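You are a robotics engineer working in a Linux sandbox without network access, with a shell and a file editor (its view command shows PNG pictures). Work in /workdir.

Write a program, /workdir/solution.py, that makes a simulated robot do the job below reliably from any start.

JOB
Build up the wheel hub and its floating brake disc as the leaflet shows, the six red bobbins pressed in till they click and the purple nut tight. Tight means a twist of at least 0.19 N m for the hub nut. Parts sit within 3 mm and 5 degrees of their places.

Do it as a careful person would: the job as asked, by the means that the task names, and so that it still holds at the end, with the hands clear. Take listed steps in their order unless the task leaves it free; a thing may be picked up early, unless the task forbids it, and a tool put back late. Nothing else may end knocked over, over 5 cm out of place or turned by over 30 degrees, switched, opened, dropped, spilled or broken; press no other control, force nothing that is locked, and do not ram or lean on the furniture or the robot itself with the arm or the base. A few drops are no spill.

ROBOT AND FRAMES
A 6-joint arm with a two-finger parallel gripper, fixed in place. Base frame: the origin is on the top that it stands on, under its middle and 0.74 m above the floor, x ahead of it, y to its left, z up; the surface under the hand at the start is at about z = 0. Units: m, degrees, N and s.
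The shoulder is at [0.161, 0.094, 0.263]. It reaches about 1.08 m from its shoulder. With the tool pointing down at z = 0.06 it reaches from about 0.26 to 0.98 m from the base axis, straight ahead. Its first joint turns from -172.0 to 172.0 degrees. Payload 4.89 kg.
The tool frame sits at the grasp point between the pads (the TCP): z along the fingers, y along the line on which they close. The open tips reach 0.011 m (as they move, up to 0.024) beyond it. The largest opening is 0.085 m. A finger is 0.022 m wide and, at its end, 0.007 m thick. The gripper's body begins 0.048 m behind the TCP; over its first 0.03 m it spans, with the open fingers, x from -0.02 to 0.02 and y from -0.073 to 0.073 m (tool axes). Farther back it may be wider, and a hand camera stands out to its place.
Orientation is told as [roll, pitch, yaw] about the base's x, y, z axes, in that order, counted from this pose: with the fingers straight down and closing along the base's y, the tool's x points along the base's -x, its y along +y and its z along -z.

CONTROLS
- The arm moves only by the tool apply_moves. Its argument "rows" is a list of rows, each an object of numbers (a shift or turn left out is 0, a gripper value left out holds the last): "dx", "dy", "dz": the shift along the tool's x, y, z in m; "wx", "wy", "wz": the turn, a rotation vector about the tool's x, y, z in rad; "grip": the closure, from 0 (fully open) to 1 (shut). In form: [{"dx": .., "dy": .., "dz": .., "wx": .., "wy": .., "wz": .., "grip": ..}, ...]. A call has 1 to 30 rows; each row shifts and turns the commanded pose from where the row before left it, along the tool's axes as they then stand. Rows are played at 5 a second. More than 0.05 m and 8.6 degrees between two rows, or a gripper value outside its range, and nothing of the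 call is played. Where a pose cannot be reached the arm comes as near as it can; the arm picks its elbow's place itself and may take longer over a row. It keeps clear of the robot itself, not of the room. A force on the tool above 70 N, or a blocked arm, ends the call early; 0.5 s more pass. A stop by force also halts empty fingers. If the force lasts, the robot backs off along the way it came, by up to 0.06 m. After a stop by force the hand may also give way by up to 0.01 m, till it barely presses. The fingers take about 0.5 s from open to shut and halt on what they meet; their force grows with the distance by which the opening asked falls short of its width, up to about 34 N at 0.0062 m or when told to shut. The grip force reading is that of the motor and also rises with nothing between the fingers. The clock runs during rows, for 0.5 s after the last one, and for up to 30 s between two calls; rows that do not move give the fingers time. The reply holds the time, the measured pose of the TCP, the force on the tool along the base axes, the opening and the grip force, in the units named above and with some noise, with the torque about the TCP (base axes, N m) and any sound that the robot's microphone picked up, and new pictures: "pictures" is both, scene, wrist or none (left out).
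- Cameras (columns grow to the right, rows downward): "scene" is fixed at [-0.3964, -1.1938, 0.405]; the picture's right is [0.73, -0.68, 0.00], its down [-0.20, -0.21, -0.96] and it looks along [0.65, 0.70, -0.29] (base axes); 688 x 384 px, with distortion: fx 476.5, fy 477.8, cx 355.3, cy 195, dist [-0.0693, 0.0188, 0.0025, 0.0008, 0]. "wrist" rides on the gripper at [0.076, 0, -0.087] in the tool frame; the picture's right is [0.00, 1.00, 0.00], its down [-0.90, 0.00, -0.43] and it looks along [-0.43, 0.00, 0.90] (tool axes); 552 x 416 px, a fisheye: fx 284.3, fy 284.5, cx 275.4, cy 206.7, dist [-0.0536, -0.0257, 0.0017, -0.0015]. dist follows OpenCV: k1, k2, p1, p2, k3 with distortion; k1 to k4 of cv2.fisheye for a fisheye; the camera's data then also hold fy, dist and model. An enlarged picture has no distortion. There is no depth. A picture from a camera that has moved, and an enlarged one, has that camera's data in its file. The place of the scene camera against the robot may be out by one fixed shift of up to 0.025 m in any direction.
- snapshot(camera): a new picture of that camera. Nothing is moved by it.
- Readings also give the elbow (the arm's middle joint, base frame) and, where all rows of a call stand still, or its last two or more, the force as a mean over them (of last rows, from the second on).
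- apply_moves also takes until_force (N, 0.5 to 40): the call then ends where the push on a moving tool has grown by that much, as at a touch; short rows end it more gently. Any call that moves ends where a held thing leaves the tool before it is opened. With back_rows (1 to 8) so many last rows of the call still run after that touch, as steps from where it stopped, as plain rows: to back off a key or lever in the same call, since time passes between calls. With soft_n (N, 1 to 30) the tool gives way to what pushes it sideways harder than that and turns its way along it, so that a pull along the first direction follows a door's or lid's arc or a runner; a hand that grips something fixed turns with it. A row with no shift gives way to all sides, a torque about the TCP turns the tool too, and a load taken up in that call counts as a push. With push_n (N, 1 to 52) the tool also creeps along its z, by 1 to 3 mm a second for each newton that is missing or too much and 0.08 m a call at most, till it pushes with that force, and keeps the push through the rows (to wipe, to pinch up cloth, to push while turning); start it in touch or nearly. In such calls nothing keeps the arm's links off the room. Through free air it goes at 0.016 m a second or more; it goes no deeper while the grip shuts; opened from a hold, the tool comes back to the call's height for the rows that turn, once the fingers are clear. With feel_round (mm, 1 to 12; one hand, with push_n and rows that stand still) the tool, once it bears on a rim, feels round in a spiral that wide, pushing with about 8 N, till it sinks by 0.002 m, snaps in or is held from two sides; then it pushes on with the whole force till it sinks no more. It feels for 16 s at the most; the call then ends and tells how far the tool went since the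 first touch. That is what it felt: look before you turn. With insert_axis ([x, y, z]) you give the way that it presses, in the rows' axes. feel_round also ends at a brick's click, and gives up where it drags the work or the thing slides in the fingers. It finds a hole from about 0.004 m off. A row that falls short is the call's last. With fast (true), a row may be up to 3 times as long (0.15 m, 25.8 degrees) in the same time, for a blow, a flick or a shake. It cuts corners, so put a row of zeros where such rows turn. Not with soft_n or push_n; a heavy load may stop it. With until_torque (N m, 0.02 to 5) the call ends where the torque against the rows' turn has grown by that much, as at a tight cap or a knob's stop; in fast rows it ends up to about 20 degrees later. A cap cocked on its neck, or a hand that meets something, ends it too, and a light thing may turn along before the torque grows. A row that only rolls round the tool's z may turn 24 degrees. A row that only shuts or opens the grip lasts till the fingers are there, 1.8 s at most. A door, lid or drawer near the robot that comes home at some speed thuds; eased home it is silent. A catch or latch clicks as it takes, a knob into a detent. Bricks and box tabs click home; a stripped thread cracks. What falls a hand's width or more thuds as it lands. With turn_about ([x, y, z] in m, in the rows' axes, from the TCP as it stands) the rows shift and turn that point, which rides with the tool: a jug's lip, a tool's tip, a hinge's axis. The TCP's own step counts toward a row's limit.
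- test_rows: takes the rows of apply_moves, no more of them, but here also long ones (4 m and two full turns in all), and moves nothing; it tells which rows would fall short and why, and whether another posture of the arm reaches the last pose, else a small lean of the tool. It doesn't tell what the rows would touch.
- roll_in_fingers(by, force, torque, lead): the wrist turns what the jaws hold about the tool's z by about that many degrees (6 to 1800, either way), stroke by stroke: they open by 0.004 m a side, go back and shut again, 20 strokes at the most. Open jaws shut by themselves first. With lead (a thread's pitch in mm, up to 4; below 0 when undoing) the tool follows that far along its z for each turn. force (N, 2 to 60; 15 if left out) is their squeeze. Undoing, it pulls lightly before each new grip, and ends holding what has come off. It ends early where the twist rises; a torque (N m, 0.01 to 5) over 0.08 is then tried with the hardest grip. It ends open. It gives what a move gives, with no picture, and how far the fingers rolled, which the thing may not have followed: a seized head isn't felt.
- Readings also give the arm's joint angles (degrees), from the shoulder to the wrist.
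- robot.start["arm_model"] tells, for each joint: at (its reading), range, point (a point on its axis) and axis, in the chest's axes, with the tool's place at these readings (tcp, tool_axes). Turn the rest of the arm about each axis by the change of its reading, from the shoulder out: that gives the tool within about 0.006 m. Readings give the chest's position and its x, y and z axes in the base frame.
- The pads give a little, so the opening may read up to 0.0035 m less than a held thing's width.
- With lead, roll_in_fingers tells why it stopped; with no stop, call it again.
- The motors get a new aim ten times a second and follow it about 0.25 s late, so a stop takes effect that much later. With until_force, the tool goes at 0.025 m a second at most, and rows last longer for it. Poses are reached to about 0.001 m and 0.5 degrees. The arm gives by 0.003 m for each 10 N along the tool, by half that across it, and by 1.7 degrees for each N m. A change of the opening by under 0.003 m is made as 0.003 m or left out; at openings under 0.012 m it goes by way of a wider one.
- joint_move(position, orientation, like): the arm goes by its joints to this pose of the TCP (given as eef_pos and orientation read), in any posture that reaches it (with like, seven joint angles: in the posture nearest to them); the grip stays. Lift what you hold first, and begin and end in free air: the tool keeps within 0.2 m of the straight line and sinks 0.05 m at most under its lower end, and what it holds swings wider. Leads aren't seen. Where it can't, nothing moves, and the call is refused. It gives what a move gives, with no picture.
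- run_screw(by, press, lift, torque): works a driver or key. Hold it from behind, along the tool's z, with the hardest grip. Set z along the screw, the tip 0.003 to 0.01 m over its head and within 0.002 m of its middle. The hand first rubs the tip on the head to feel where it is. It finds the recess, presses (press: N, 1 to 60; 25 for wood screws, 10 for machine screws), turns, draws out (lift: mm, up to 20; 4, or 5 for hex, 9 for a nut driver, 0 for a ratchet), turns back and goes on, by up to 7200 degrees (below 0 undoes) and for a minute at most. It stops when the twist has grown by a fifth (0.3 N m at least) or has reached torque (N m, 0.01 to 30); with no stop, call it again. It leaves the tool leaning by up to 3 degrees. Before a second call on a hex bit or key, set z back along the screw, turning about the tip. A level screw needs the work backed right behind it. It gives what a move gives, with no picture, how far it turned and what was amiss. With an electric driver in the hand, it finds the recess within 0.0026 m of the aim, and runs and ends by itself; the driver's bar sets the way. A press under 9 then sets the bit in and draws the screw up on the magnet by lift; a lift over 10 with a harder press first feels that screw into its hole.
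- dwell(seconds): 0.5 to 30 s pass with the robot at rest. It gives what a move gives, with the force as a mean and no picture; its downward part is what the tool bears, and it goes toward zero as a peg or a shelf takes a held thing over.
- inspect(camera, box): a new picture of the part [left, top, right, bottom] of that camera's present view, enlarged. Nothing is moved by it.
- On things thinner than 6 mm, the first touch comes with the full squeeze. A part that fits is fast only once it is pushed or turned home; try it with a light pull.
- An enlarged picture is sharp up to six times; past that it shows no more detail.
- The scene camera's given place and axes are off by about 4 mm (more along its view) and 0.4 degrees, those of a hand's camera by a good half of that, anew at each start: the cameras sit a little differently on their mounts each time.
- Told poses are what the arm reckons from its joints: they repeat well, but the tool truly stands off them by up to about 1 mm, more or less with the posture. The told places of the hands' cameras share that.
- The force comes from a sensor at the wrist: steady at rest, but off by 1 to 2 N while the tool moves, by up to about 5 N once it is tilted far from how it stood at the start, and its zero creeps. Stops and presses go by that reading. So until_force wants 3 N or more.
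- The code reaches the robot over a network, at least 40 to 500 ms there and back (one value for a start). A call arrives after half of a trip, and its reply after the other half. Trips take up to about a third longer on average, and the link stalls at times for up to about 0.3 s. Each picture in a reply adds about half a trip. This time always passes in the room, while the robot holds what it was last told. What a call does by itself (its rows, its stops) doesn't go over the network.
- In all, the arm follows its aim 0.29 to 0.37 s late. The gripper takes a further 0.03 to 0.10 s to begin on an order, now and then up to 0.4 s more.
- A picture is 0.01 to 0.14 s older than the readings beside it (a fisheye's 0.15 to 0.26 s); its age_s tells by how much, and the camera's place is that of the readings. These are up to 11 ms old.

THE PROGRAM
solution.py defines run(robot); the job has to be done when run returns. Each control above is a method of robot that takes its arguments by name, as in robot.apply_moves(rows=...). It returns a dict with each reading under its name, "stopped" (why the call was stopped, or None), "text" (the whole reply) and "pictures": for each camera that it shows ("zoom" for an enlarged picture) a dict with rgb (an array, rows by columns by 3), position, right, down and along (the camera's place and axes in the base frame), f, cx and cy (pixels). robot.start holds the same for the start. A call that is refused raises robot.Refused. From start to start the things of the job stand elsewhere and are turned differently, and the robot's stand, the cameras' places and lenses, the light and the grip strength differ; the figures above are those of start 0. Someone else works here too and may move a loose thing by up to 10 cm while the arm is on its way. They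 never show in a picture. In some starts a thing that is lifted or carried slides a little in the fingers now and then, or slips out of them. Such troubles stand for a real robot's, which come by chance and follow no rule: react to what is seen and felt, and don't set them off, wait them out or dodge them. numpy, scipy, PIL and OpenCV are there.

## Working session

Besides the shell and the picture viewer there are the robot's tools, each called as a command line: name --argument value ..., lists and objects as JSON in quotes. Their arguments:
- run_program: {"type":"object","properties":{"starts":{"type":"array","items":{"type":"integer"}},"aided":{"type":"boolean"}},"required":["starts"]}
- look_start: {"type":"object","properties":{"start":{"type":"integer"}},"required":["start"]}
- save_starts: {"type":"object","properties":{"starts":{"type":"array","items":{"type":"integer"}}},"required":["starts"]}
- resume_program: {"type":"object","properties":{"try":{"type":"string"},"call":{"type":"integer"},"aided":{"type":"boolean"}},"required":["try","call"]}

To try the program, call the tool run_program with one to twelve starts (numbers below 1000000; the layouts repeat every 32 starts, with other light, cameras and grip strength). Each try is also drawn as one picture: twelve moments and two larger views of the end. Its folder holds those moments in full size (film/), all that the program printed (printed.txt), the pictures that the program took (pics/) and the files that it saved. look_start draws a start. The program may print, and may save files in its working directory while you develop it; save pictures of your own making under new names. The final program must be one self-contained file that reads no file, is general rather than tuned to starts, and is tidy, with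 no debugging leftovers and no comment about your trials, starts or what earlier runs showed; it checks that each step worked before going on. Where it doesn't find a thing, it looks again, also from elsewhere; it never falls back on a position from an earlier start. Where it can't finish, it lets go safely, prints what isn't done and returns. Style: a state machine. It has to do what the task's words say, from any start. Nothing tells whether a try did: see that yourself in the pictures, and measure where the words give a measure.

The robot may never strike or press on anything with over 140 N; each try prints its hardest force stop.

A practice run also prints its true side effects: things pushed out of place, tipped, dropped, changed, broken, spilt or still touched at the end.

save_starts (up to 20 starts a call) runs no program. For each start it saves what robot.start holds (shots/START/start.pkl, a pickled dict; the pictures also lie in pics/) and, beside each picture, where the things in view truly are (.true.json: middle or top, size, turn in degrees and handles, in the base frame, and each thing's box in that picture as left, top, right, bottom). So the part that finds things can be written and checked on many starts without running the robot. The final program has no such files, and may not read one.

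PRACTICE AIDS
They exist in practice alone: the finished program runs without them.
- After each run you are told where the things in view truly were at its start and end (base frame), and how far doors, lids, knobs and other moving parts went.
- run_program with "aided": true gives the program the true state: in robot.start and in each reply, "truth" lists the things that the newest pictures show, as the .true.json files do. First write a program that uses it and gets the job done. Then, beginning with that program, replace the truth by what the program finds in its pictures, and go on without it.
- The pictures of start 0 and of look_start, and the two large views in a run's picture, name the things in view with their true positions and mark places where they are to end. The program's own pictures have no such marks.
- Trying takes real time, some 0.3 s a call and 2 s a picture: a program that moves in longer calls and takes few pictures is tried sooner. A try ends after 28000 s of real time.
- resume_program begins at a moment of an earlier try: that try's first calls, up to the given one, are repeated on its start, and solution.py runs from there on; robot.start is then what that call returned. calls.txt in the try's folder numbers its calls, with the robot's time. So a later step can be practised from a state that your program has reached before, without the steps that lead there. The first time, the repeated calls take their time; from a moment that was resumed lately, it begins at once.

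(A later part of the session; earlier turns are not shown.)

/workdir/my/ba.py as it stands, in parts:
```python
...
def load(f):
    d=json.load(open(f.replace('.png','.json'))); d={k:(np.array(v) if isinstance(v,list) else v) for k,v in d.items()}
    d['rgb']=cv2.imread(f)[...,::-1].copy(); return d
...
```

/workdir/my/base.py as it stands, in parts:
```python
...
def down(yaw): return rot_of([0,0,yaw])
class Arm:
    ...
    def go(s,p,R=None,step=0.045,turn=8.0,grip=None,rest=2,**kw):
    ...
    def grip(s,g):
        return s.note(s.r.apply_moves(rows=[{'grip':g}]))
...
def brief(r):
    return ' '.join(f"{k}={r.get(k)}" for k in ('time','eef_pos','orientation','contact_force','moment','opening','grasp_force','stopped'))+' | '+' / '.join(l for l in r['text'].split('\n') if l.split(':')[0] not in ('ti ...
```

```bash
cd /workdir; cat my/reach.py; cat my/hand.py | head -80; cat my/ba_hub.py; cat my/layouts.py
```

```text
import sys,re,collections; sys.path.insert(0,'my')
from ba import *
m=pickle.load(open('shots/0/start.pkl','rb'))['arm_model']
pt=np.array(m['point'])+[0,0,.2627]; ax=np.array(m['axis']); tcp=np.array(m['tcp'])+[0,0,.2627]
n=ax[1]; print('lateral',[(round(float((p-pt[0])@n),4)) for p in pt],(tcp-pt[0])@n)
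def inpl(v): return np.linalg.norm(v-(v@n)*n)
L1=inpl(pt[3]-pt[1]);L2=inpl(pt[4]-pt[3]);D5=inpl((pt[6]-pt[4])*[1,1,0]);D6=pt[5][2]-tcp[2];D4=(tcp-pt[0])@n
print(L1,L2,D5,D6,D4)
B=pt[0]
def ik(p,R):
    z=R[:,2];W=p-D6*z;d=W-B;r=np.hypot(d[0],d[1])
    if r<D4: return None
    q1=np.arctan2(d[1],d[0])-np.arcsin(D4/r); n=np.array([-np.sin(q1),np.cos(q1),0]);e=np.array([np.cos(q1),np.sin(q1),0])
    a5=np.cross(n,z);a5/=np.linalg.norm(a5);W1=W+D5*a5;x=(W1-B)@e;h=W1[2]-B[2];D=np.hypot(x,h)
    c=(D*D-L1*L1-L2*L2)/(2*L1*L2)
    if abs(c)>1: return None
    q3=np.arccos(c);q2=np.arctan2(x,h)-np.arctan2(L2*np.sin(q3),L1+L2*np.cos(q3))
    q4=q2+q3+np.arctan2(-a5[2],-a5@e);q5=np.arccos(n@z);q6=np.arctan2(-a5@R[:,1],a5@R[:,0])
    E=B+L1*(np.sin(q2)*e+[0,0,np.cos(q2)])
    return np.degrees([q1,q2,q3,q4,q5,q6]),dict(E=E,W=W,W1=W1,n=n,F=W1-D4*n,e=e)
if __name__=='__main__':
    res=pickle.load(open('runs/008_start0/reach.pkl','rb'))
    cnt=collections.Counter(); out=[]
    for p2,p,R,k,N,t in res:
        g=re.search(r'\(row (\d+): ([^;]*);',t)
        if not g: cnt['ok']+=1; out.append(('ok',p,R)); continue
        row=int(g[1]); cnt[g[2],row>k+1]+=1
        if row>k+1:
            f=(row-k-.5)/(N-k); out.append((g[2],p2+f*(p-p2),R))
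    print(cnt); pickle.dump(out,open('my/reach_pts.pkl','wb'))
    np.set_printoptions(precision=3,suppress=True,linewidth=200)
    for why,p,R in sorted([o for o in out if o[0]!='ok'],key=lambda o:(o[0],ik(o[1],o[2])[0][0]))[::2]:
        q,g=ik(p,R); print(why[-22:],p,R[:,2].round(2),q.round(0),'E',g['E'],'F',g['F'],'W1',g['W1'])
import sys; sys.path.insert(0,'my')
from ba import *
from mont import mont
from base import rot_of
d=pickle.load(open('runs/008_start0/hand.pkl','rb'))
ims=[]
for tag,p,r in d:
    R=rot_of(r['orientation']); c=np.array(r['eef_pos']); ax=R[:,1] if tag=='front' else R[:,0]
    w=.11 if len(ims)<5 else .2; s=700/2/w
    u,z=np.meshgrid(np.arange(-w,w,1/s),np.arange(.04-2*w,.04,1/s))
    P=c+u.reshape(-1,1)*ax+z.reshape(-1,1)*R[:,2]
    uv=proj(p,np.zeros(6),P).reshape(*u.shape,2).astype(np.float32)
    im=cv2.remap(p['rgb'][...,::-1].copy(),uv[...,0],uv[...,1],cv2.INTER_CUBIC); im=(255*(im/255)**.6).astype(np.uint8)
    for k in range(-400,400,20):
        x=int((w+k/1000)*s); y=int((k/1000-.04+2*w)*s)
        for yy in range(0,700,6): cv2.circle(im,(x,yy),0,(0,255,0)); cv2.circle(im,(yy,y),0,(0,255,0))
        cv2.putText(im,str(k),(x-8,12),0,.35,(0,0,255)); cv2.putText(im,str(k),(2,y),0,.35,(0,0,255))
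    cv2.putText(im,f"{tag} {r['opening']}",(300,690),0,.6,(0,0,255))
    ims.append(im)
mont([ims[i] for i in (0,1,2,4,5,6)],'my/a.png',3,700)
import sys; sys.path.insert(0,'my')
from ba import *
d=pickle.load(open('runs/006_start0/cal0.pkl','rb'))
V=[z for t,z,r in d if t=='hub']
par=dict(x=.23,y=-.46,yaw=0,fr=.049,fz=.032,rr=.0112,tz=.106,tr=.015,pw=.14,ph=.14,px=-.003,pz=.008,lx=-.067,lw=.013,lh=.06,lz=.0082,**{'c%d'%i:0. for i in range(6)})
def model(q,i):
    parts=[circle(0,0,q['fz'],q['fr'],90),circle(0,0,q['tz'],q['rr']),rect(q['lx'],0,q['lz'],q['lw'],q['lh'],15),rect(q['px'],0,q['pz'],q['pw'],q['ph'],25)]
    P,T=place(parts,q['x'],q['y'],q['yaw'])
    return P,T,[(q['x'],q['y'],.018,.03,.1),(q['x'],q['y'],.05,.01,.03)]
C=['c%d'%i for i in range(6)]
par=fit(V,model,par,['x','y','yaw','fr','fz','tz','px','lx']+C[:3],wins=(16,12,8))
par=fit(V,model,par,[k for k in par if k!='tr'],wins=(8,5,3,2,2),out='my/a.png')
pickle.dump(par,open('my/hubpar.pkl','wb'))
import json,pickle,cv2,numpy as np
tiles=[]
names=set()
for i in range(32):
    d=pickle.load(open(f'shots/{i}/start.pkl','rb'))
    t=json.load(open(f'shots/{i}/pics/000_scene.true.json'))['things']+json.load(open(f'shots/{i}/pics/000_wrist.true.json'))['things']
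    im=np.full((400,300,3),255,np.uint8)
    P=lambda x,y:(int(60+x*200),int(200-y*200))
    cv2.circle(im,P(0,0),10,(0,0,0),1);cv2.circle(im,P(0,0),196,(200,200,200),1);cv2.circle(im,P(0,0),52,(200,200,200),1)
    rmax=0;rmin=9
    for x in t:
        names.add(x['name'])
        c=x['centre']
        col={'disc carrier':(0,180,220),'floating brake disc':(128,128,128),'toothed ring':(0,0,0),'wheel bearing':(150,150,255),'bearing spacer':(255,0,0),'disc bobbin':(0,0,255),'hub nut':(200,0,200)}.get(x['name'])
        if col:
            cv2.circle(im,P(*c[:2]),max(2,int(x['size'][0]*100)),col,1 if x['size'][0]>.02 else -1)
            r=np.hypot(*c[:2]); rmax=max(rmax,r); rmin=min(rmin,r)
        elif x['name']=='leaflet':
            b=cv2.boxPoints((tuple(c[:2]),tuple(x['size'][:2]),x['yaw']))
            cv2.polylines(im,[np.array([P(*p) for p in b])],True,(0,160,0))
    cv2.drawMarker(im,P(*d['eef_pos'][:2]),(0,0,0))
    cv2.drawMarker(im,P(*d['pictures']['scene']['position'][:2]),(255,0,0),cv2.MARKER_DIAMOND,8)
    cv2.putText(im,f'{i} r {rmin:.2f}-{rmax:.2f}',(5,15),0,.5,(0,0,0))
    cv2.rectangle(im,(0,0),(299,399),(0,0,0))
    tiles.append(im)
    print(i,round(rmin,2),round(rmax,2),d['pictures']['scene']['position'],d['pictures']['scene']['f'],d['pictures']['wrist']['f'],d['pictures']['wrist']['dist'],[(x['centre'],x['yaw']) for x in t if x['name']=='leaflet'][:1])
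print(names)
cv2.imwrite('my/layouts.png',np.vstack([np.hstack(tiles[8*r:8*r+8]) for r in range(4)]))
```

View /workdir/my/layouts.png

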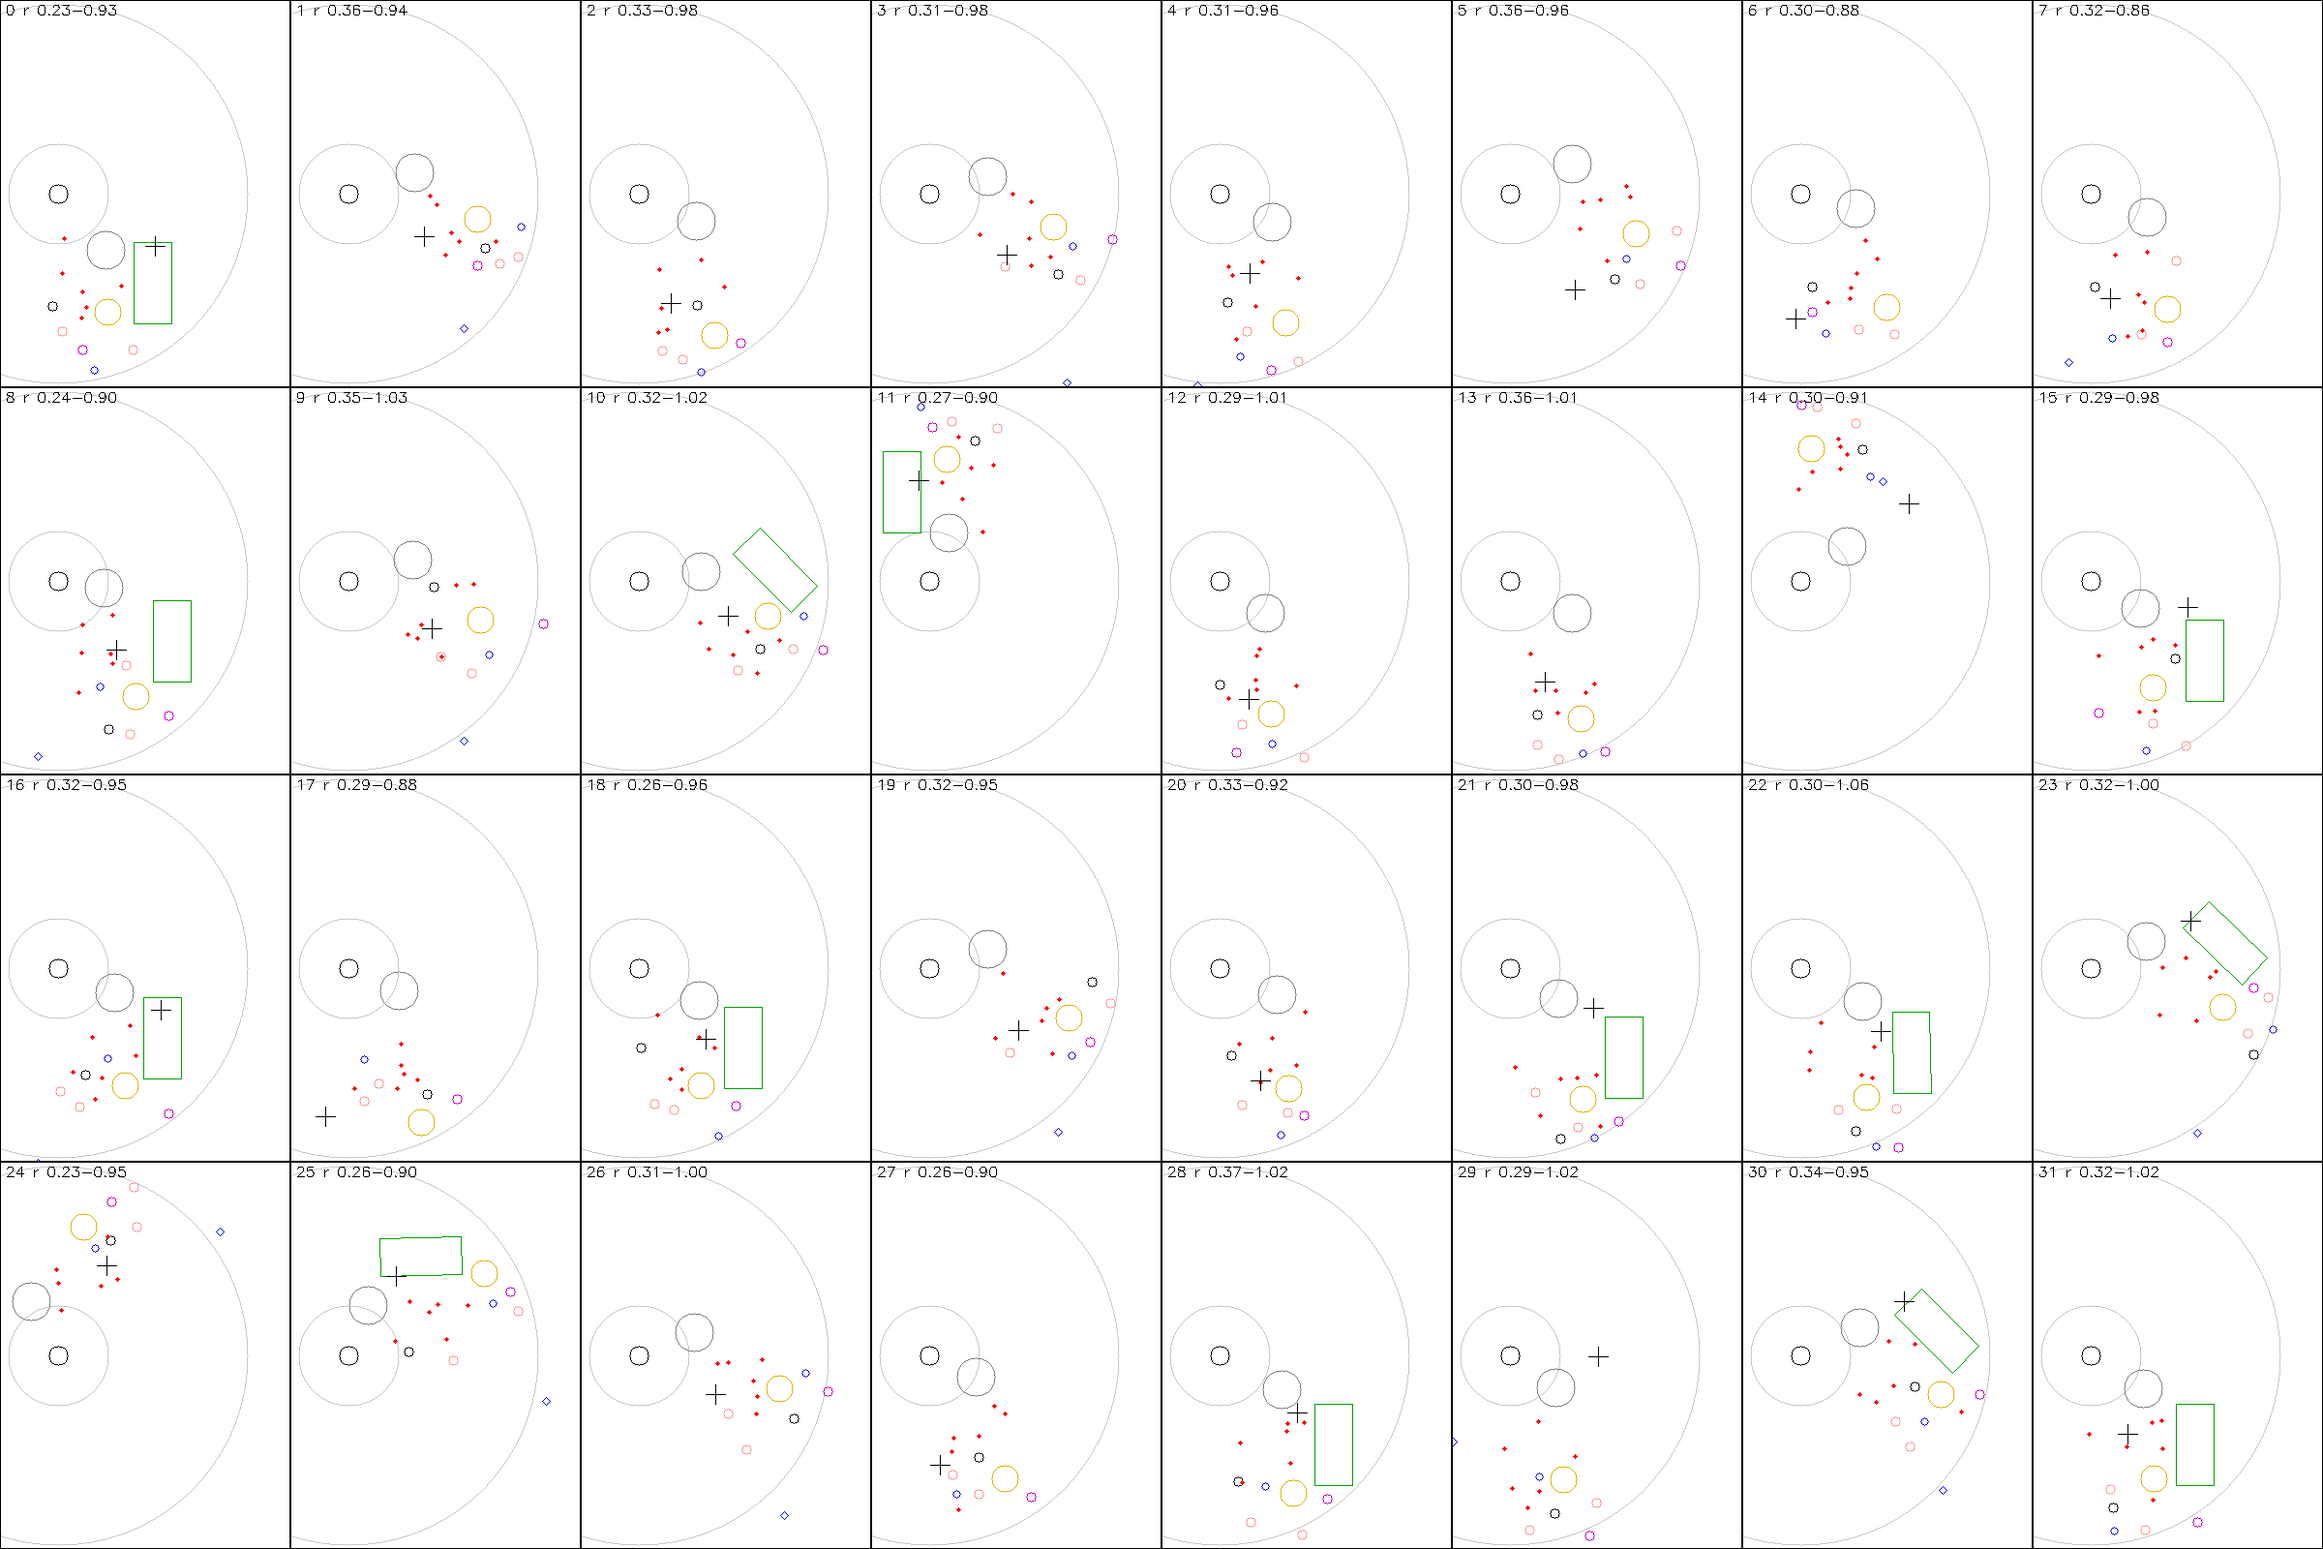

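View /workdir/start0/pics/000_wrist.png

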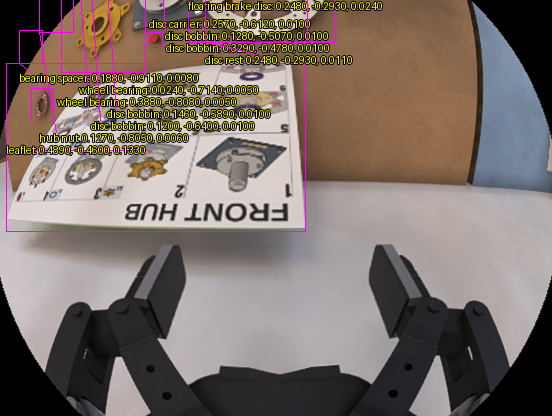

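View /workdir/start0/pics/000_scene.png

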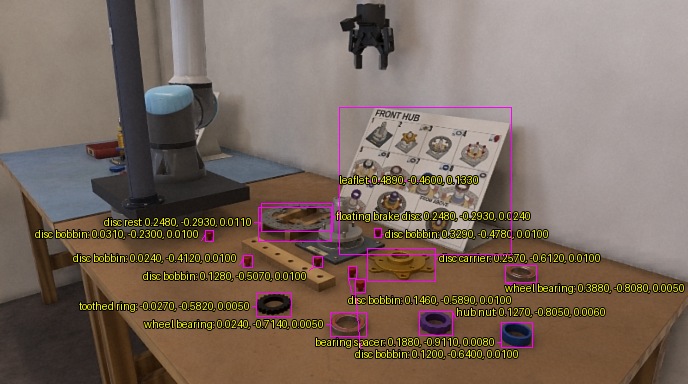

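```bash
cd /workdir; cat shots/0/pics/000_scene.true.json | head -c 5000; echo; python3 -c "
import pickle
d=pickle.load(open('shots/0/start.pkl','rb'))
for k,v in d.items():
    if k!='pictures': print(k,v)
print({k:v for k,v in d['pictures']['scene'].items() if k!='rgb'})
print({k:v for k,v in d['pictures']['wrist'].items() if k!='rgb'})
"; ls runs/007_start0 runs/007_start0/pics
```

```text
{"time_s": 0.0, "things": [{"name": "disc carrier", "centre": [0.257, -0.612, 0.01], "size": [0.145, 0.13, 0.019], "yaw": -72.0, "tilt": 0, "foot_top_z": [0.0, 0.019], "box": [367, 248, 435, 281]}, {"name": "floating brake disc", "centre": [0.248, -0.293, 0.024], "size": [0.2, 0.197, 0.004], "yaw": -73.0, "tilt": 0, "foot_top_z": [0.022, 0.026], "box": [261, 203, 332, 231]}, {"name": "toothed ring", "centre": [-0.027, -0.582, 0.005], "size": [0.058, 0.058, 0.009], "yaw": 69.0, "tilt": 0, "foot_top_z": [0.0, 0.009], "box": [256, 293, 291, 316]}, {"name": "wheel bearing", "centre": [0.388, -0.808, 0.005], "size": [0.055, 0.055, 0.01], "yaw": 41.0, "tilt": 0, "foot_top_z": [0.0, 0.01], "box": [505, 265, 536, 282]}, {"name": "bearing spacer", "centre": [0.188, -0.911, 0.008], "size": [0.044, 0.044, 0.015], "yaw": 169.0, "tilt": 0, "foot_top_z": [0.0, 0.015], "box": [501, 322, 532, 347]}, {"name": "wheel bearing", "centre": [0.024, -0.714, 0.005], "size": [0.055, 0.055, 0.01], "yaw": -151.0, "tilt": 0, "foot_top_z": [0.0, 0.01], "box": [330, 312, 366, 336]}, {"name": "disc bobbin", "centre": [0.128, -0.507, 0.01], "size": [0.017, 0.017, 0.02], "yaw": 147.0, "tilt": 0, "foot_top_z": [0.0, 0.02], "box": [313, 256, 322, 267]}, {"name": "disc bobbin", "centre": [0.146, -0.589, 0.01], "size": [0.017, 0.017, 0.02], "yaw": 12.0, "tilt": 0, "foot_top_z": [0.0, 0.02], "box": [348, 266, 356, 278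]}, {"name": "disc bobbin", "centre": [0.329, -0.478, 0.01], "size": [0.017, 0.017, 0.02], "yaw": 77.0, "tilt": 0, "foot_top_z": [0.0, 0.02], "box": [374, 228, 381, 237]}, {"name": "disc bobbin", "centre": [0.12, -0.64, 0.01], "size": [0.017, 0.017, 0.02], "yaw": -86.0, "tilt": 0, "foot_top_z": [0.0, 0.02], "box": [355, 279, 365, 292]}, {"name": "disc bobbin", "centre": [0.031, -0.23, 0.01], "size": [0.017, 0.017, 0.02], "yaw": -100.0, "tilt": 0, "foot_top_z": [0.0, 0.02], "box": [205, 230, 213, 241]}, {"name": "disc bobbin", "centre": [0.024, -0.412, 0.01], "size": [0.017, 0.017, 0.02], "yaw": -24.0, "tilt": 0, "foot_top_z": [0.0, 0.02], "box": [243, 255, 252, 267]}, {"name": "hub nut", "centre": [0.127, -0.805, 0.006], "size": [0.05, 0.05, 0.012], "yaw": -169.0, "tilt": 0, "foot_top_z": [0.0, 0.012], "box": [419, 311, 452, 335]}, {"name": "leaflet", "centre": [0.489, -0.46, 0.133], "size": [0.42, 0.193, 0.265], "yaw": -90.0, "tilt": 0, "foot_top_z": [0.0, 0.265], "box": [339, 107, 511, 254]}, {"name": "disc rest", "centre": [0.248, -0.293, 0.011], "size": [0.106, 0.19, 0.022], "yaw": -81.0, "tilt": 0, "foot_top_z": [0.0, 0.022], "box": [258, 207, 331, 241]}]}
stopped None
text time: 0.0
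eef_pos: [0.5001, -0.274, 0.3812]
orientation: [0.0, 0.0, 0.0]
contact_force: [0.0, 0.0, 0.0]
moment: [0.0, 0.0, 0.0]
opening: 0.0851
grasp_force: 0.0
joint angles: [-46.9, 1.9, 0.0, 97.6, 99.5, 90.0, -46.9]
elbow: [0.0749, -0.0049, 0.688]
chest position: [-0.0001, 0.0001, 0.2627]
chest axes: [[1.0, 0.0, 0.0], [0.0, 1.0, 0.0], [0.0, 0.0, 1.0]]
time 0.0
eef_pos [0.5001, -0.274, 0.3812]
orientation [0.0, 0.0, 0.0]
contact_force [0.0, 0.0, 0.0]
moment [0.0, 0.0, 0.0]
opening 0.0851
grasp_force 0.0
joint angles [-46.9, 1.9, 0.0, 97.6, 99.5, 90.0, -46.9]
elbow [0.0749, -0.0049, 0.688]
chest position [-0.0001, 0.0001, 0.2627]
chest axes [[1.0, 0.0, 0.0], [0.0, 1.0, 0.0], [0.0, 0.0, 1.0]]
arm_model {'at': [-46.88, 1.89, 0.0, 97.57, 99.48, 89.99, -46.87], 'range': [[-170.0, 170.0], [-95.0, 112.0], [0.0, 0.0], [2.0, 164.0], [-66.0, 273.0], [-170.0, 170.0], [-175.0, 175.0]], 'point': [[0.06, 0.0, 0.0], [0.1607, 0.0943, 0.0], [0.1607, 0.0943, 0.0], [0.0747, -0.0054, 0.4248], [0.339, -0.2877, 0.3604], [0.4317, -0.2009, 0.3604], [0.5001, -0.2739, 0.2604]], 'axis': [[0.0, 0.0, 1.0], [0.7299, 0.6836, 0.0], [0.0, 0.0, 0.0], [0.7299, 0.6836, 0.0], [-0.7299, -0.6836, 0.0], [-0.6836, 0.7299, -0.0003], [0.0003, -0.0001, -1.0]], 'slides': [False, False, False, False, False, False, False], 'tcp': [0.5001, -0.2739, 0.1184], 'tool_axes': [[-1.0, 0.0001, -0.0003], [0.0001, 1.0, -0.0001], [0.0003, -0.0001, -1.0]]}
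{'position': array([-0.3964, -1.1938,  0.405 ]), 'right': array([ 0.73  , -0.6835,  0.    ]), 'down': array([-0.1993, -0.2129, -0.9565]), 'along': array([ 0.6538,  0.6982, -0.2917]), 'f': 476.5, 'cx': 355.3, 'cy': 195.0, 'fy': 477.8, 'dist': array([-0.0693,  0.0188,  0.0025,  0.0008,  0.    ]), 'model': 'radial', 'age_s': 0.021}
{'position': array([ 0.4235, -0.274 ,  0.4685]), 'right': array([ 5.e-04,  1.e+00, -4.e-04]), 'down': array([ 9.023e-01, -3.000e-04,  4.312e-01]), 'along': array([ 4.312e-01, -5.000e-04, -9.023e-01]), 'f': 284.3, 'cx': 275.4, 'cy': 206.7, 'fy': 284.5, 'dist': array([-0.0536, -0.0257,  0.0017, -0.0015]), 'model': 'fisheye', 'age_s': 0.235}
runs/007_start0:
cal0.pkl
calls.txt
film
film.png
pics
printed.txt
solution.py

runs/007_start0/pics:
000_scene.json
000_scene.png
000_wrist.json
000_wrist.png
019_zoom.json
019_zoom.png
021_zoom.json
021_zoom.png
024_zoom.json
024_zoom.png
027_zoom.json
027_zoom.png
030_zoom.json
030_zoom.png
032_zoom.json
032_zoom.png
035_zoom.json
035_zoom.png
037_zoom.json
037_zoom.png
040_zoom.json
040_zoom.png
042_zoom.json
042_zoom.png
045_zoom.json
045_zoom.png
047_zoom.json
047_zoom.png
050_zoom.json
050_zoom.png
052_zoom.json
052_zoom.png
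055_zoom.json
055_zoom.png
057_zoom.json
057_zoom.png
060_zoom.json
060_zoom.png
076_wrist.json
076_wrist.png
078_wrist.json
078_wrist.png
079_wrist.json
079_wrist.png
081_scene.json
081_scene.png
081_wrist.json
081_wrist.png
```

```bash
cd /workdir; ls runs/004_start0/pics runs/005_start0/pics runs/006_start0/pics | tr '\n' ' '; python3 my/mont.py my/a.png 6 330 runs/007_start0/pics/0*_zoom.png; cat my/mont.py
```

```text
runs/004_start0/pics: 000_scene.json 000_scene.png 000_wrist.json 000_wrist.png 001_zoom.json 001_zoom.png 003_scene.json 003_scene.png 003_wrist.json 003_wrist.png 004_zoom.json 004_zoom.png 005_zoom.json 005_zoom.png 006_zoom.json 006_zoom.png 007_zoom.json 007_zoom.png 008_wrist.json 008_wrist.png 009_zoom.json 009_zoom.png 010_zoom.json 010_zoom.png 011_zoom.json 011_zoom.png 012_zoom.json 012_zoom.png 013_wrist.json 013_wrist.png  runs/005_start0/pics: 000_scene.json 000_scene.png 000_wrist.json 000_wrist.png 003_zoom.json 003_zoom.png 006_zoom.json 006_zoom.png 009_zoom.json 009_zoom.png 012_zoom.json 012_zoom.png 014_zoom.json 014_zoom.png 016_zoom.json 016_zoom.png 019_zoom.json 019_zoom.png 021_zoom.json 021_zoom.png 023_zoom.json 023_zoom.png 025_zoom.json 025_zoom.png 028_zoom.json 028_zoom.png 031_zoom.json 031_zoom.png 035_zoom.json 035_zoom.png 039_zoom.json 039_zoom.png 042_zoom.json 042_zoom.png  runs/006_start0/pics: 000_scene.json 000_scene.png 000_wrist.json 000_wrist.png 005_zoom.json 005_zoom.png 008_zoom.json 008_zoom.png 012_zoom.json 012_zoom.png 016_zoom.json 016_zoom.png 019_zoom.json 019_zoom.png 023_zoom.json 023_zoom.png 026_zoom.json 026_zoom.png 030_zoom.json 030_zoom.png 033_zoom.json 033_zoom.png 037_zoom.json 037_zoom.png 040_zoom.json 040_zoom.png 044_zoom.json 044_zoom.png 047_zoom.json 047_zoom.png 051_zoom.json 051_zoom.png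 054_zoom.json 054_zoom.png 059_zoom.json 059_zoom.png 063_zoom.json 063_zoom.png 067_zoom.json 067_zoom.png 070_zoom.json 070_zoom.png 074_zoom.json 074_zoom.png 078_zoom.json 078_zoom.png 081_zoom.json 081_zoom.png 085_zoom.json 085_zoom.png 089_zoom.json 089_zoom.png 093_zoom.json 093_zoom.png 097_zoom.json 097_zoom.png 101_zoom.json 101_zoom.png 105_zoom.json 105_zoom.png 108_zoom.json 108_zoom.png 112_zoom.json 112_zoom.png 116_zoom.json 116_zoom.png 119_zoom.json 119_zoom.png 123_wrist.json 123_wrist.png 124_zoom.json 124_zoom.png 126_wrist.json 126_wrist.png 127_zoom.json 127_zoom.png 129_wrist.json 129_wrist.png 130_zoom.json 130_zoom.png 133_wrist.json 133_wrist.png 134_zoom.json 134_zoom.png 136_wrist.json 136_wrist.png 137_zoom.json 137_zoom.png 139_wrist.json 139_wrist.png 140_zoom.json 140_zoom.png 143_wrist.json 143_wrist.png 144_zoom.json 144_zoom.png import sys,cv2,numpy as np
def mont(files,out,cols=3,size=552,label=True):
    ims=[]
    for f in files:
        im=cv2.imread(f) if isinstance(f,str) else f
        s=size/max(im.shape[:2]); im=cv2.resize(im,None,fx=s,fy=s,interpolation=cv2.INTER_AREA if s<1 else cv2.INTER_CUBIC)
        if label and isinstance(f,str): cv2.putText(im,'/'.join(f.split('/')[-3::2]),(4,14),0,.45,(0,255,0))
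        ims.append(im)
    h=max(i.shape[0] for i in ims); w=max(i.shape[1] for i in ims)
    ims=[cv2.copyMakeBorder(i,0,h-i.shape[0],0,w-i.shape[1],0) for i in ims]
    while len(ims)%cols: ims.append(np.zeros_like(ims[0]))
    cv2.imwrite(out,np.vstack([np.hstack(ims[i:i+cols]) for i in range(0,len(ims),cols)]))
if __name__=='__main__':
    mont(sys.argv[4:],sys.argv[1],int(sys.argv[2]),int(sys.argv[3]))
```

View /workdir/my/a.png

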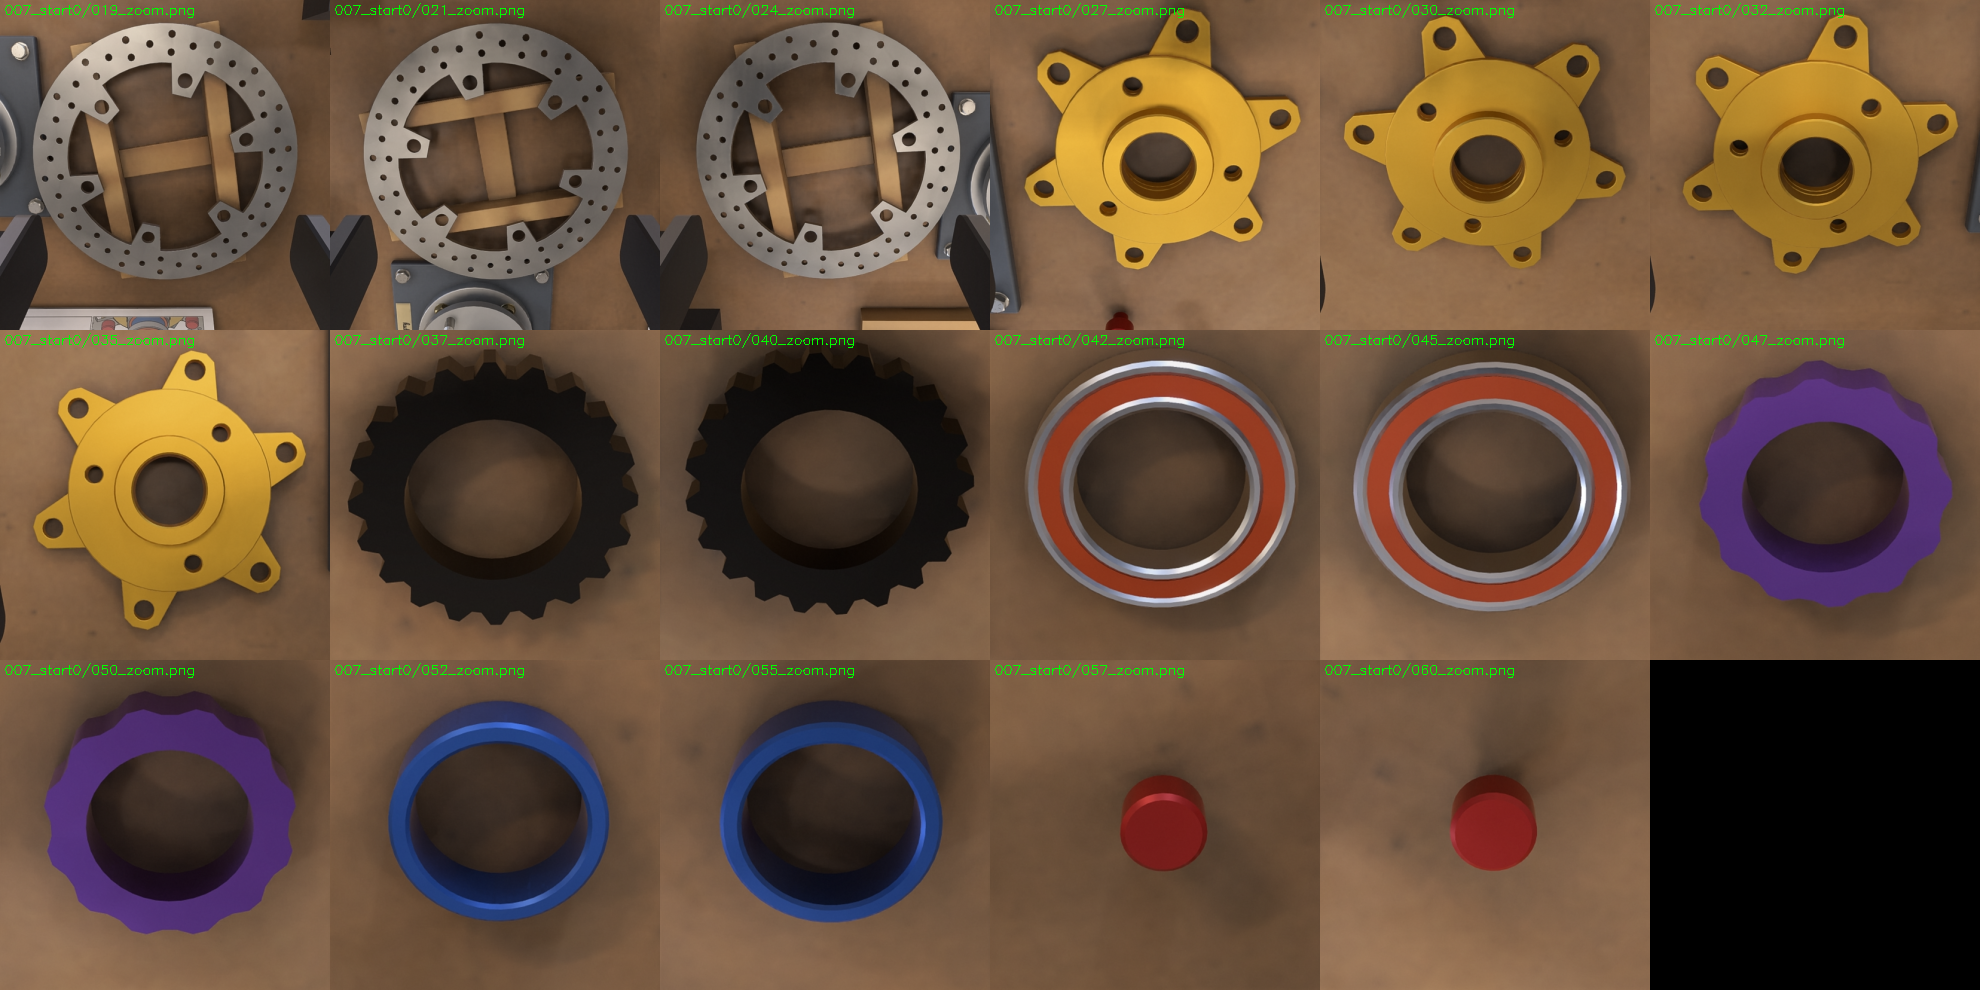

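```bash
cd /workdir; cat > my/e1.py <<'EOF'
H=np.array([0.2293,-0.4603])
def run(robot):
    a=Arm(robot)
    def P(t): print(t,brief(a.last))
    def at(xy,z): return np.array([xy[0],xy[1],z])
    c=(0.2565,-0.612)
    a.go([0.25,-0.45,0.38],down(18)); a.go(at(c,0.10),down(18),rest=4); P('above carrier')
    a.go(at(c,0.0315),down(18),step=.02,rest=3,grip=0.15); P('at carrier')
    a.grip(1.0); P('gripped')
    a.go(at(c,0.17),down(18),step=.03,rest=5,pictures='wrist'); P('lifted')
    a.go(at(H,0.17),down(0),rest=3); a.go(at(H,0.147),down(0),rest=5,pictures='wrist'); P('above hub')
    for z in (.135,.125,.11,.09,.078,.07,.064):
        a.go(at(H,z),down(0),step=.005,rest=3,until_force=10); P(z)
        if a.last['stopped']: break
    a.grip(0.25); P('released')
    a.go(at(H,0.2),down(0),rest=3,pictures='wrist'); P('up')
    d=np.array([0.248,-0.293]); ang=np.radians(197); g=d+0.087*np.array([np.cos(ang),np.sin(ang)])
    y=197-90-180
    a.go(at(g,0.2),down(y),grip=.48); a.go(at(g,0.08),down(y),rest=3,pictures='wrist'); P('above disc')
    a.go(at(g,0.036),down(y),step=.01,rest=3,until_force=8); P('at disc')
    a.grip(1.0); P('gripped')
    for z in (.041,.046,.056,.08):
        a.go(at(g,z),down(y),step=.005,rest=5); P(z)
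    robot.snapshot(camera='wrist'); robot.inspect(camera='scene',box=[230,150,370,250])
    a.go(at(g,.15),down(y),step=.02,rest=5,pictures='both'); P('lifted')
    ang=np.radians(180); g=H+0.087*np.array([np.cos(ang),np.sin(ang)]); y-=17
    a.go(at(g,.15),down(y),step=.02,rest=5); P('over hub')
    a.go(at(g,.08),down(y),step=.01,rest=5,pictures='both',until_force=8); P('low')
    robot.inspect(camera='scene',box=[270,180,410,280])
EOF
cat my/base.py my/e1.py > solution.py
```

```text
(no output)
```

run_program --starts '[0]'

```text
start 0: the program ran to its end; ended at 61 s after 30 calls; force stops 0; side effects: none; picture: runs/009_start0/film.png
truly, at the start (base frame, m): disc carrier middle [0.257, -0.612, 0.01], turned -72.0 degrees; floating brake disc middle [0.248, -0.293, 0.024], turned -73.0 degrees; toothed ring middle [-0.027, -0.582, 0.005], turned 69.0 degrees; wheel bearing middle [0.388, -0.808, 0.005], turned 41.0 degrees; bearing spacer middle [0.188, -0.911, 0.008], turned 169.0 degrees; wheel bearing middle [0.024, -0.714, 0.005], turned -151.0 degrees; disc bobbin middle [0.128, -0.507, 0.01], turned 147.0 degrees; disc bobbin middle [0.146, -0.589, 0.01], turned 12.0 degrees; disc bobbin middle [0.329, -0.478, 0.01], turned 77.0 degrees; disc bobbin middle [0.12, -0.64, 0.01], turned -86.0 degrees; disc bobbin middle [0.031, -0.23, 0.01], turned -100.0 degrees; disc bobbin middle [0.024, -0.412, 0.01], turned -24.0 degrees; hub nut middle [0.127, -0.805, 0.006], turned -169.0 degrees; leaflet middle [0.489, -0.46, 0.133], turned -90.0 degrees; disc rest middle [0.248, -0.293, 0.011], turned -81.0 degrees
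truly, at the end (base frame, m): disc carrier middle [0.23, -0.46, 0.046], turned -90.0 degrees; floating brake disc middle [0.256, -0.288, 0.024], turned -73.0 degrees; toothed ring middle [-0.027, -0.582, 0.005], turned 69.0 degrees; wheel bearing middle [0.388, -0.808, 0.005], turned 41.0 degrees; bearing spacer middle [0.188, -0.911, 0.008], turned 169.0 degrees; wheel bearing middle [0.024, -0.714, 0.005], turned -151.0 degrees; disc bobbin middle [0.128, -0.507, 0.01], turned 147.0 degrees; disc bobbin middle [0.146, -0.589, 0.01], turned 12.0 degrees; disc bobbin middle [0.329, -0.478, 0.01], turned 77.0 degrees; disc bobbin middle [0.12, -0.64, 0.01], turned -86.0 degrees; disc bobbin middle [0.031, -0.23, 0.01], turned -100.0 degrees; disc bobbin middle [0.024, -0.412, 0.01], turned -24.0 degrees; hub nut middle [0.127, -0.805, 0.006], turned -169.0 degrees; bobbin board middle [0.08, -0.46, 0.009], turned -90.0 degrees; disc rest middle [0.248, -0.293, 0.011], turned -81.0 degrees; leaflet middle [0.489, -0.46, 0.133], turned -90.0 degrees
entation=[0.1, 0.1, 0.0] contact_force=[0.2, 0.1, -0.6] moment=[0.0, 0.02, 0.0] opening=0.0637 grasp_force=0.1 stopped=None | mean force: [0.01, 0.5, -0.02]
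above disc time=37.8 eef_pos=[0.1646, -0.3179, 0.0804] orientation=[0.0, 0.0, -72.9] contact_force=[0.0, 0.6, 0.0] moment=[-0.09, 0.0, -0.01] opening=0.0446 grasp_force=0.1 stopped=None | mean force: [0.05, -0.31, -0.05]
at disc time=40.9 eef_pos=[0.1649, -0.3181, 0.036] orientation=[0.0, 0.1, -73.4] contact_force=[0.0, 0.0, 0.1] moment=[0.0, 0.0, 0.0] opening=0.0446 grasp_force=0.1 stopped=None | mean force: [0.14, 0.02, 0.06]
gripped time=42.1 eef_pos=[0.1649, -0.3177, 0.0359] orientation=[0.2, 0.1, -73.3] contact_force=[0.3, 0.0, -0.7] moment=[0.18, -0.14, 0.0] opening=0.0244 grasp_force=33.3 stopped=None | mean force: [0.2, 0.57, 1.3]
0.041 time=44.2 eef_pos=[0.1647, -0.3189, 0.0402] orientation=[-0.4, 0.2, -72.8] contact_force=[0.0, 0.3, -4.4] moment=[-0.1, 0.26, -0.02] opening=0.0244 grasp_force=34.1 stopped=None | mean force: [0.07, 0.25, -4.49]
0.046 time=46.5 eef_pos=[0.1644, -0.3186, 0.0464] orientation=[0.2, 0.1, -73.3] contact_force=[-0.1, 0.0, -5.2] moment=[-0.1, 0.38, 0.0] opening=0.0244 grasp_force=33.9 stopped=None | mean force: [0.37, 0.13, -5.09]
0.056 time=48.6 eef_pos=[0.1646, -0.318, 0.0569] orientation=[0.3, -0.2, -72.9] contact_force=[-0.2, -0.2, -5.5] moment=[0.06, 0.14, -0.1] opening=0.0244 grasp_force=33.7 stopped=None | mean force: [-0.21, 0.08, -5.43]
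0.08 time=51.4 eef_pos=[0.1653, -0.3187, 0.0788] orientation=[0.0, 0.2, -73.1] contact_force=[0.1, -1.3, -7.3] moment=[0.26, 0.01, -0.21] opening=0.0248 grasp_force=33.6 stopped=None | mean force: [0.53, -1.47, -7.97]
lifted time=53.0 eef_pos=[0.1654, -0.3181, 0.1514] orientation=[0.2, -0.5, -72.9] contact_force=[0.0, -0.4, -0.2] moment=[0.06, 0.01, -0.02] opening=0.0 grasp_force=27.8 stopped=stopped in row 6: the held thing left the tool; the commanded pose is now the measured one | mean force: [-0.34, 0.24, 0.42] / stopped in row 6: the held thing left the tool; the commanded pose is now the measured one
over hub time=56.4 eef_pos=[0.1425, -0.4602, 0.1498] orientation=[0.2, 0.0, -89.9] contact_force=[0.0, 0.6, -0.2] moment=[-0.1, 0.01, 0.01] opening=0.0 grasp_force=27.3 stopped=None | mean force: [-0.16, 0.4, 0.05]
low time=61.0 eef_pos=[0.142, -0.4598, 0.0795] orientation=[-0.3, 0.1, -89.9] contact_force=[-0.7, -0.1, 0.3] moment=[0.03, -0.09, 0.01] opening=0.0 grasp_force=27.6 stopped=None | mean force: [-0.64, -0.06, 0.29]
```

```bash
cd /workdir; cut -c1-330 runs/009_start0/printed.txt | head -16; ls runs/009_start0/pics; python3 my/mont.py my/a.png 3 600 $(ls runs/009_start0/pics/*.png | tail -n +3 | grep -v scene)
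```

```text
above carrier time=5.6 eef_pos=[0.2568, -0.6122, 0.0993] orientation=[-0.1, 0.0, 18.1] contact_force=[0.0, 0.4, 0.2] moment=[-0.05, 0.01, -0.01] opening=0.0851 grasp_force=0.0 stopped=None | mean force: [0.3, -0.17, -0.08]
at carrier time=7.8 eef_pos=[0.2561, -0.6111, 0.0321] orientation=[-0.1, 0.0, 18.1] contact_force=[0.1, 0.0, 0.4] moment=[0.01, 0.02, -0.01] opening=0.0719 grasp_force=0.0 stopped=None | mean force: [0.09, -0.16, 0.22]
gripped time=9.6 eef_pos=[0.2562, -0.6112, 0.0325] orientation=[0.0, 0.2, 18.1] contact_force=[0.1, 0.3, 0.8] moment=[-0.15, -0.07, 0.01] opening=0.0541 grasp_force=34.1 stopped=None | mean force: [0.14, 0.3, 0.92]
lifted time=12.3 eef_pos=[0.2559, -0.6129, 0.1693] orientation=[0.4, -0.1, 17.6] contact_force=[0.0, -0.3, -2.7] moment=[0.05, 0.0, -0.01] opening=0.0541 grasp_force=33.9 stopped=None | mean force: [-0.09, 0.02, -2.33]
above hub time=16.4 eef_pos=[0.2288, -0.4603, 0.147] orientation=[0.1, 0.1, -0.2] contact_force=[0.2, -0.4, -2.2] moment=[0.07, 0.01, 0.01] opening=0.0541 grasp_force=33.9 stopped=None | mean force: [0.23, -0.51, -2.27]
0.135 time=18.3 eef_pos=[0.2293, -0.4608, 0.135] orientation=[0.1, 0.1, -0.2] contact_force=[0.2, -0.5, -1.9] moment=[0.08, 0.02, -0.01] opening=0.0541 grasp_force=34.5 stopped=None | mean force: [-0.04, -0.37, -2.01]
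0.125 time=20.3 eef_pos=[0.2298, -0.4603, 0.1256] orientation=[0.1, 0.1, 0.3] contact_force=[-0.4, 0.4, -2.6] moment=[-0.03, -0.01, -0.01] opening=0.0541 grasp_force=34.4 stopped=None | mean force: [-0.46, 0.17, -2.53]
0.11 time=22.4 eef_pos=[0.2293, -0.46, 0.11] orientation=[-0.1, -0.2, 0.0] contact_force=[-0.5, 0.2, -2.1] moment=[0.0, -0.01, 0.0] opening=0.0541 grasp_force=33.3 stopped=None | mean force: [-0.79, 0.4, -2.02]
0.09 time=24.7 eef_pos=[0.2289, -0.4603, 0.0897] orientation=[-0.1, -0.2, 0.0] contact_force=[0.1, 0.0, -2.2] moment=[0.03, 0.0, 0.01] opening=0.0541 grasp_force=34.2 stopped=None | mean force: [0.54, 0.46, -1.94]
0.078 time=26.6 eef_pos=[0.2294, -0.4603, 0.0782] orientation=[0.2, 0.1, 0.0] contact_force=[-0.2, 0.3, -2.1] moment=[-0.04, -0.03, 0.01] opening=0.0541 grasp_force=33.6 stopped=None | mean force: [0.12, 0.23, -2.05]
0.07 time=28.4 eef_pos=[0.2292, -0.4603, 0.07] orientation=[0.2, 0.1, 0.0] contact_force=[-0.2, -0.1, -2.1] moment=[0.03, -0.03, 0.01] opening=0.0541 grasp_force=33.4 stopped=None | mean force: [0.0, -0.07, -2.16]
SHORT 0.0043 0.3  stopped in row 4: the force on the tool changed by as much as was asked; the commanded pose now lies on the row's line, as far along as the tool got
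0.064 time=29.6 eef_pos=[0.2292, -0.4604, 0.0683] orientation=[-0.3, 0.1, 0.0] contact_force=[0.0, 0.3, -2.2] moment=[0.0, 0.01, 0.0] opening=0.0541 grasp_force=33.7 stopped=stopped in row 4: the force on the tool changed by as much as was asked; the commanded pose now lies on the row's line, as far along as the tool got | mean 
released time=30.8 eef_pos=[0.2292, -0.4604, 0.0684] orientation=[-0.3, 0.1, 0.0] contact_force=[-0.1, 0.1, -0.1] moment=[0.0, -0.02, 0.0] opening=0.0637 grasp_force=0.1 stopped=None | mean force: [-0.01, 0.14, -0.28]
up time=32.7 eef_pos=[0.2294, -0.4604, 0.1998] orientation=[0.1, 0.1, 0.0] contact_force=[0.2, 0.1, -0.6] moment=[0.0, 0.02, 0.0] opening=0.0637 grasp_force=0.1 stopped=None | mean force: [0.01, 0.5, -0.02]
above disc time=37.8 eef_pos=[0.1646, -0.3179, 0.0804] orientation=[0.0, 0.0, -72.9] contact_force=[0.0, 0.6, 0.0] moment=[-0.09, 0.0, -0.01] opening=0.0446 grasp_force=0.1 stopped=None | mean force: [0.05, -0.31, -0.05]
000_scene.json
000_scene.png
000_wrist.json
000_wrist.png
006_wrist.json
006_wrist.png
009_wrist.json
009_wrist.png
021_wrist.json
021_wrist.png
024_wrist.json
024_wrist.png
033_wrist.json
033_wrist.png
034_zoom.json
034_zoom.png
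035_scene.json
035_scene.png
035_wrist.json
035_wrist.png
037_scene.json
037_scene.png
037_wrist.json
037_wrist.png
038_zoom.json
038_zoom.png
```

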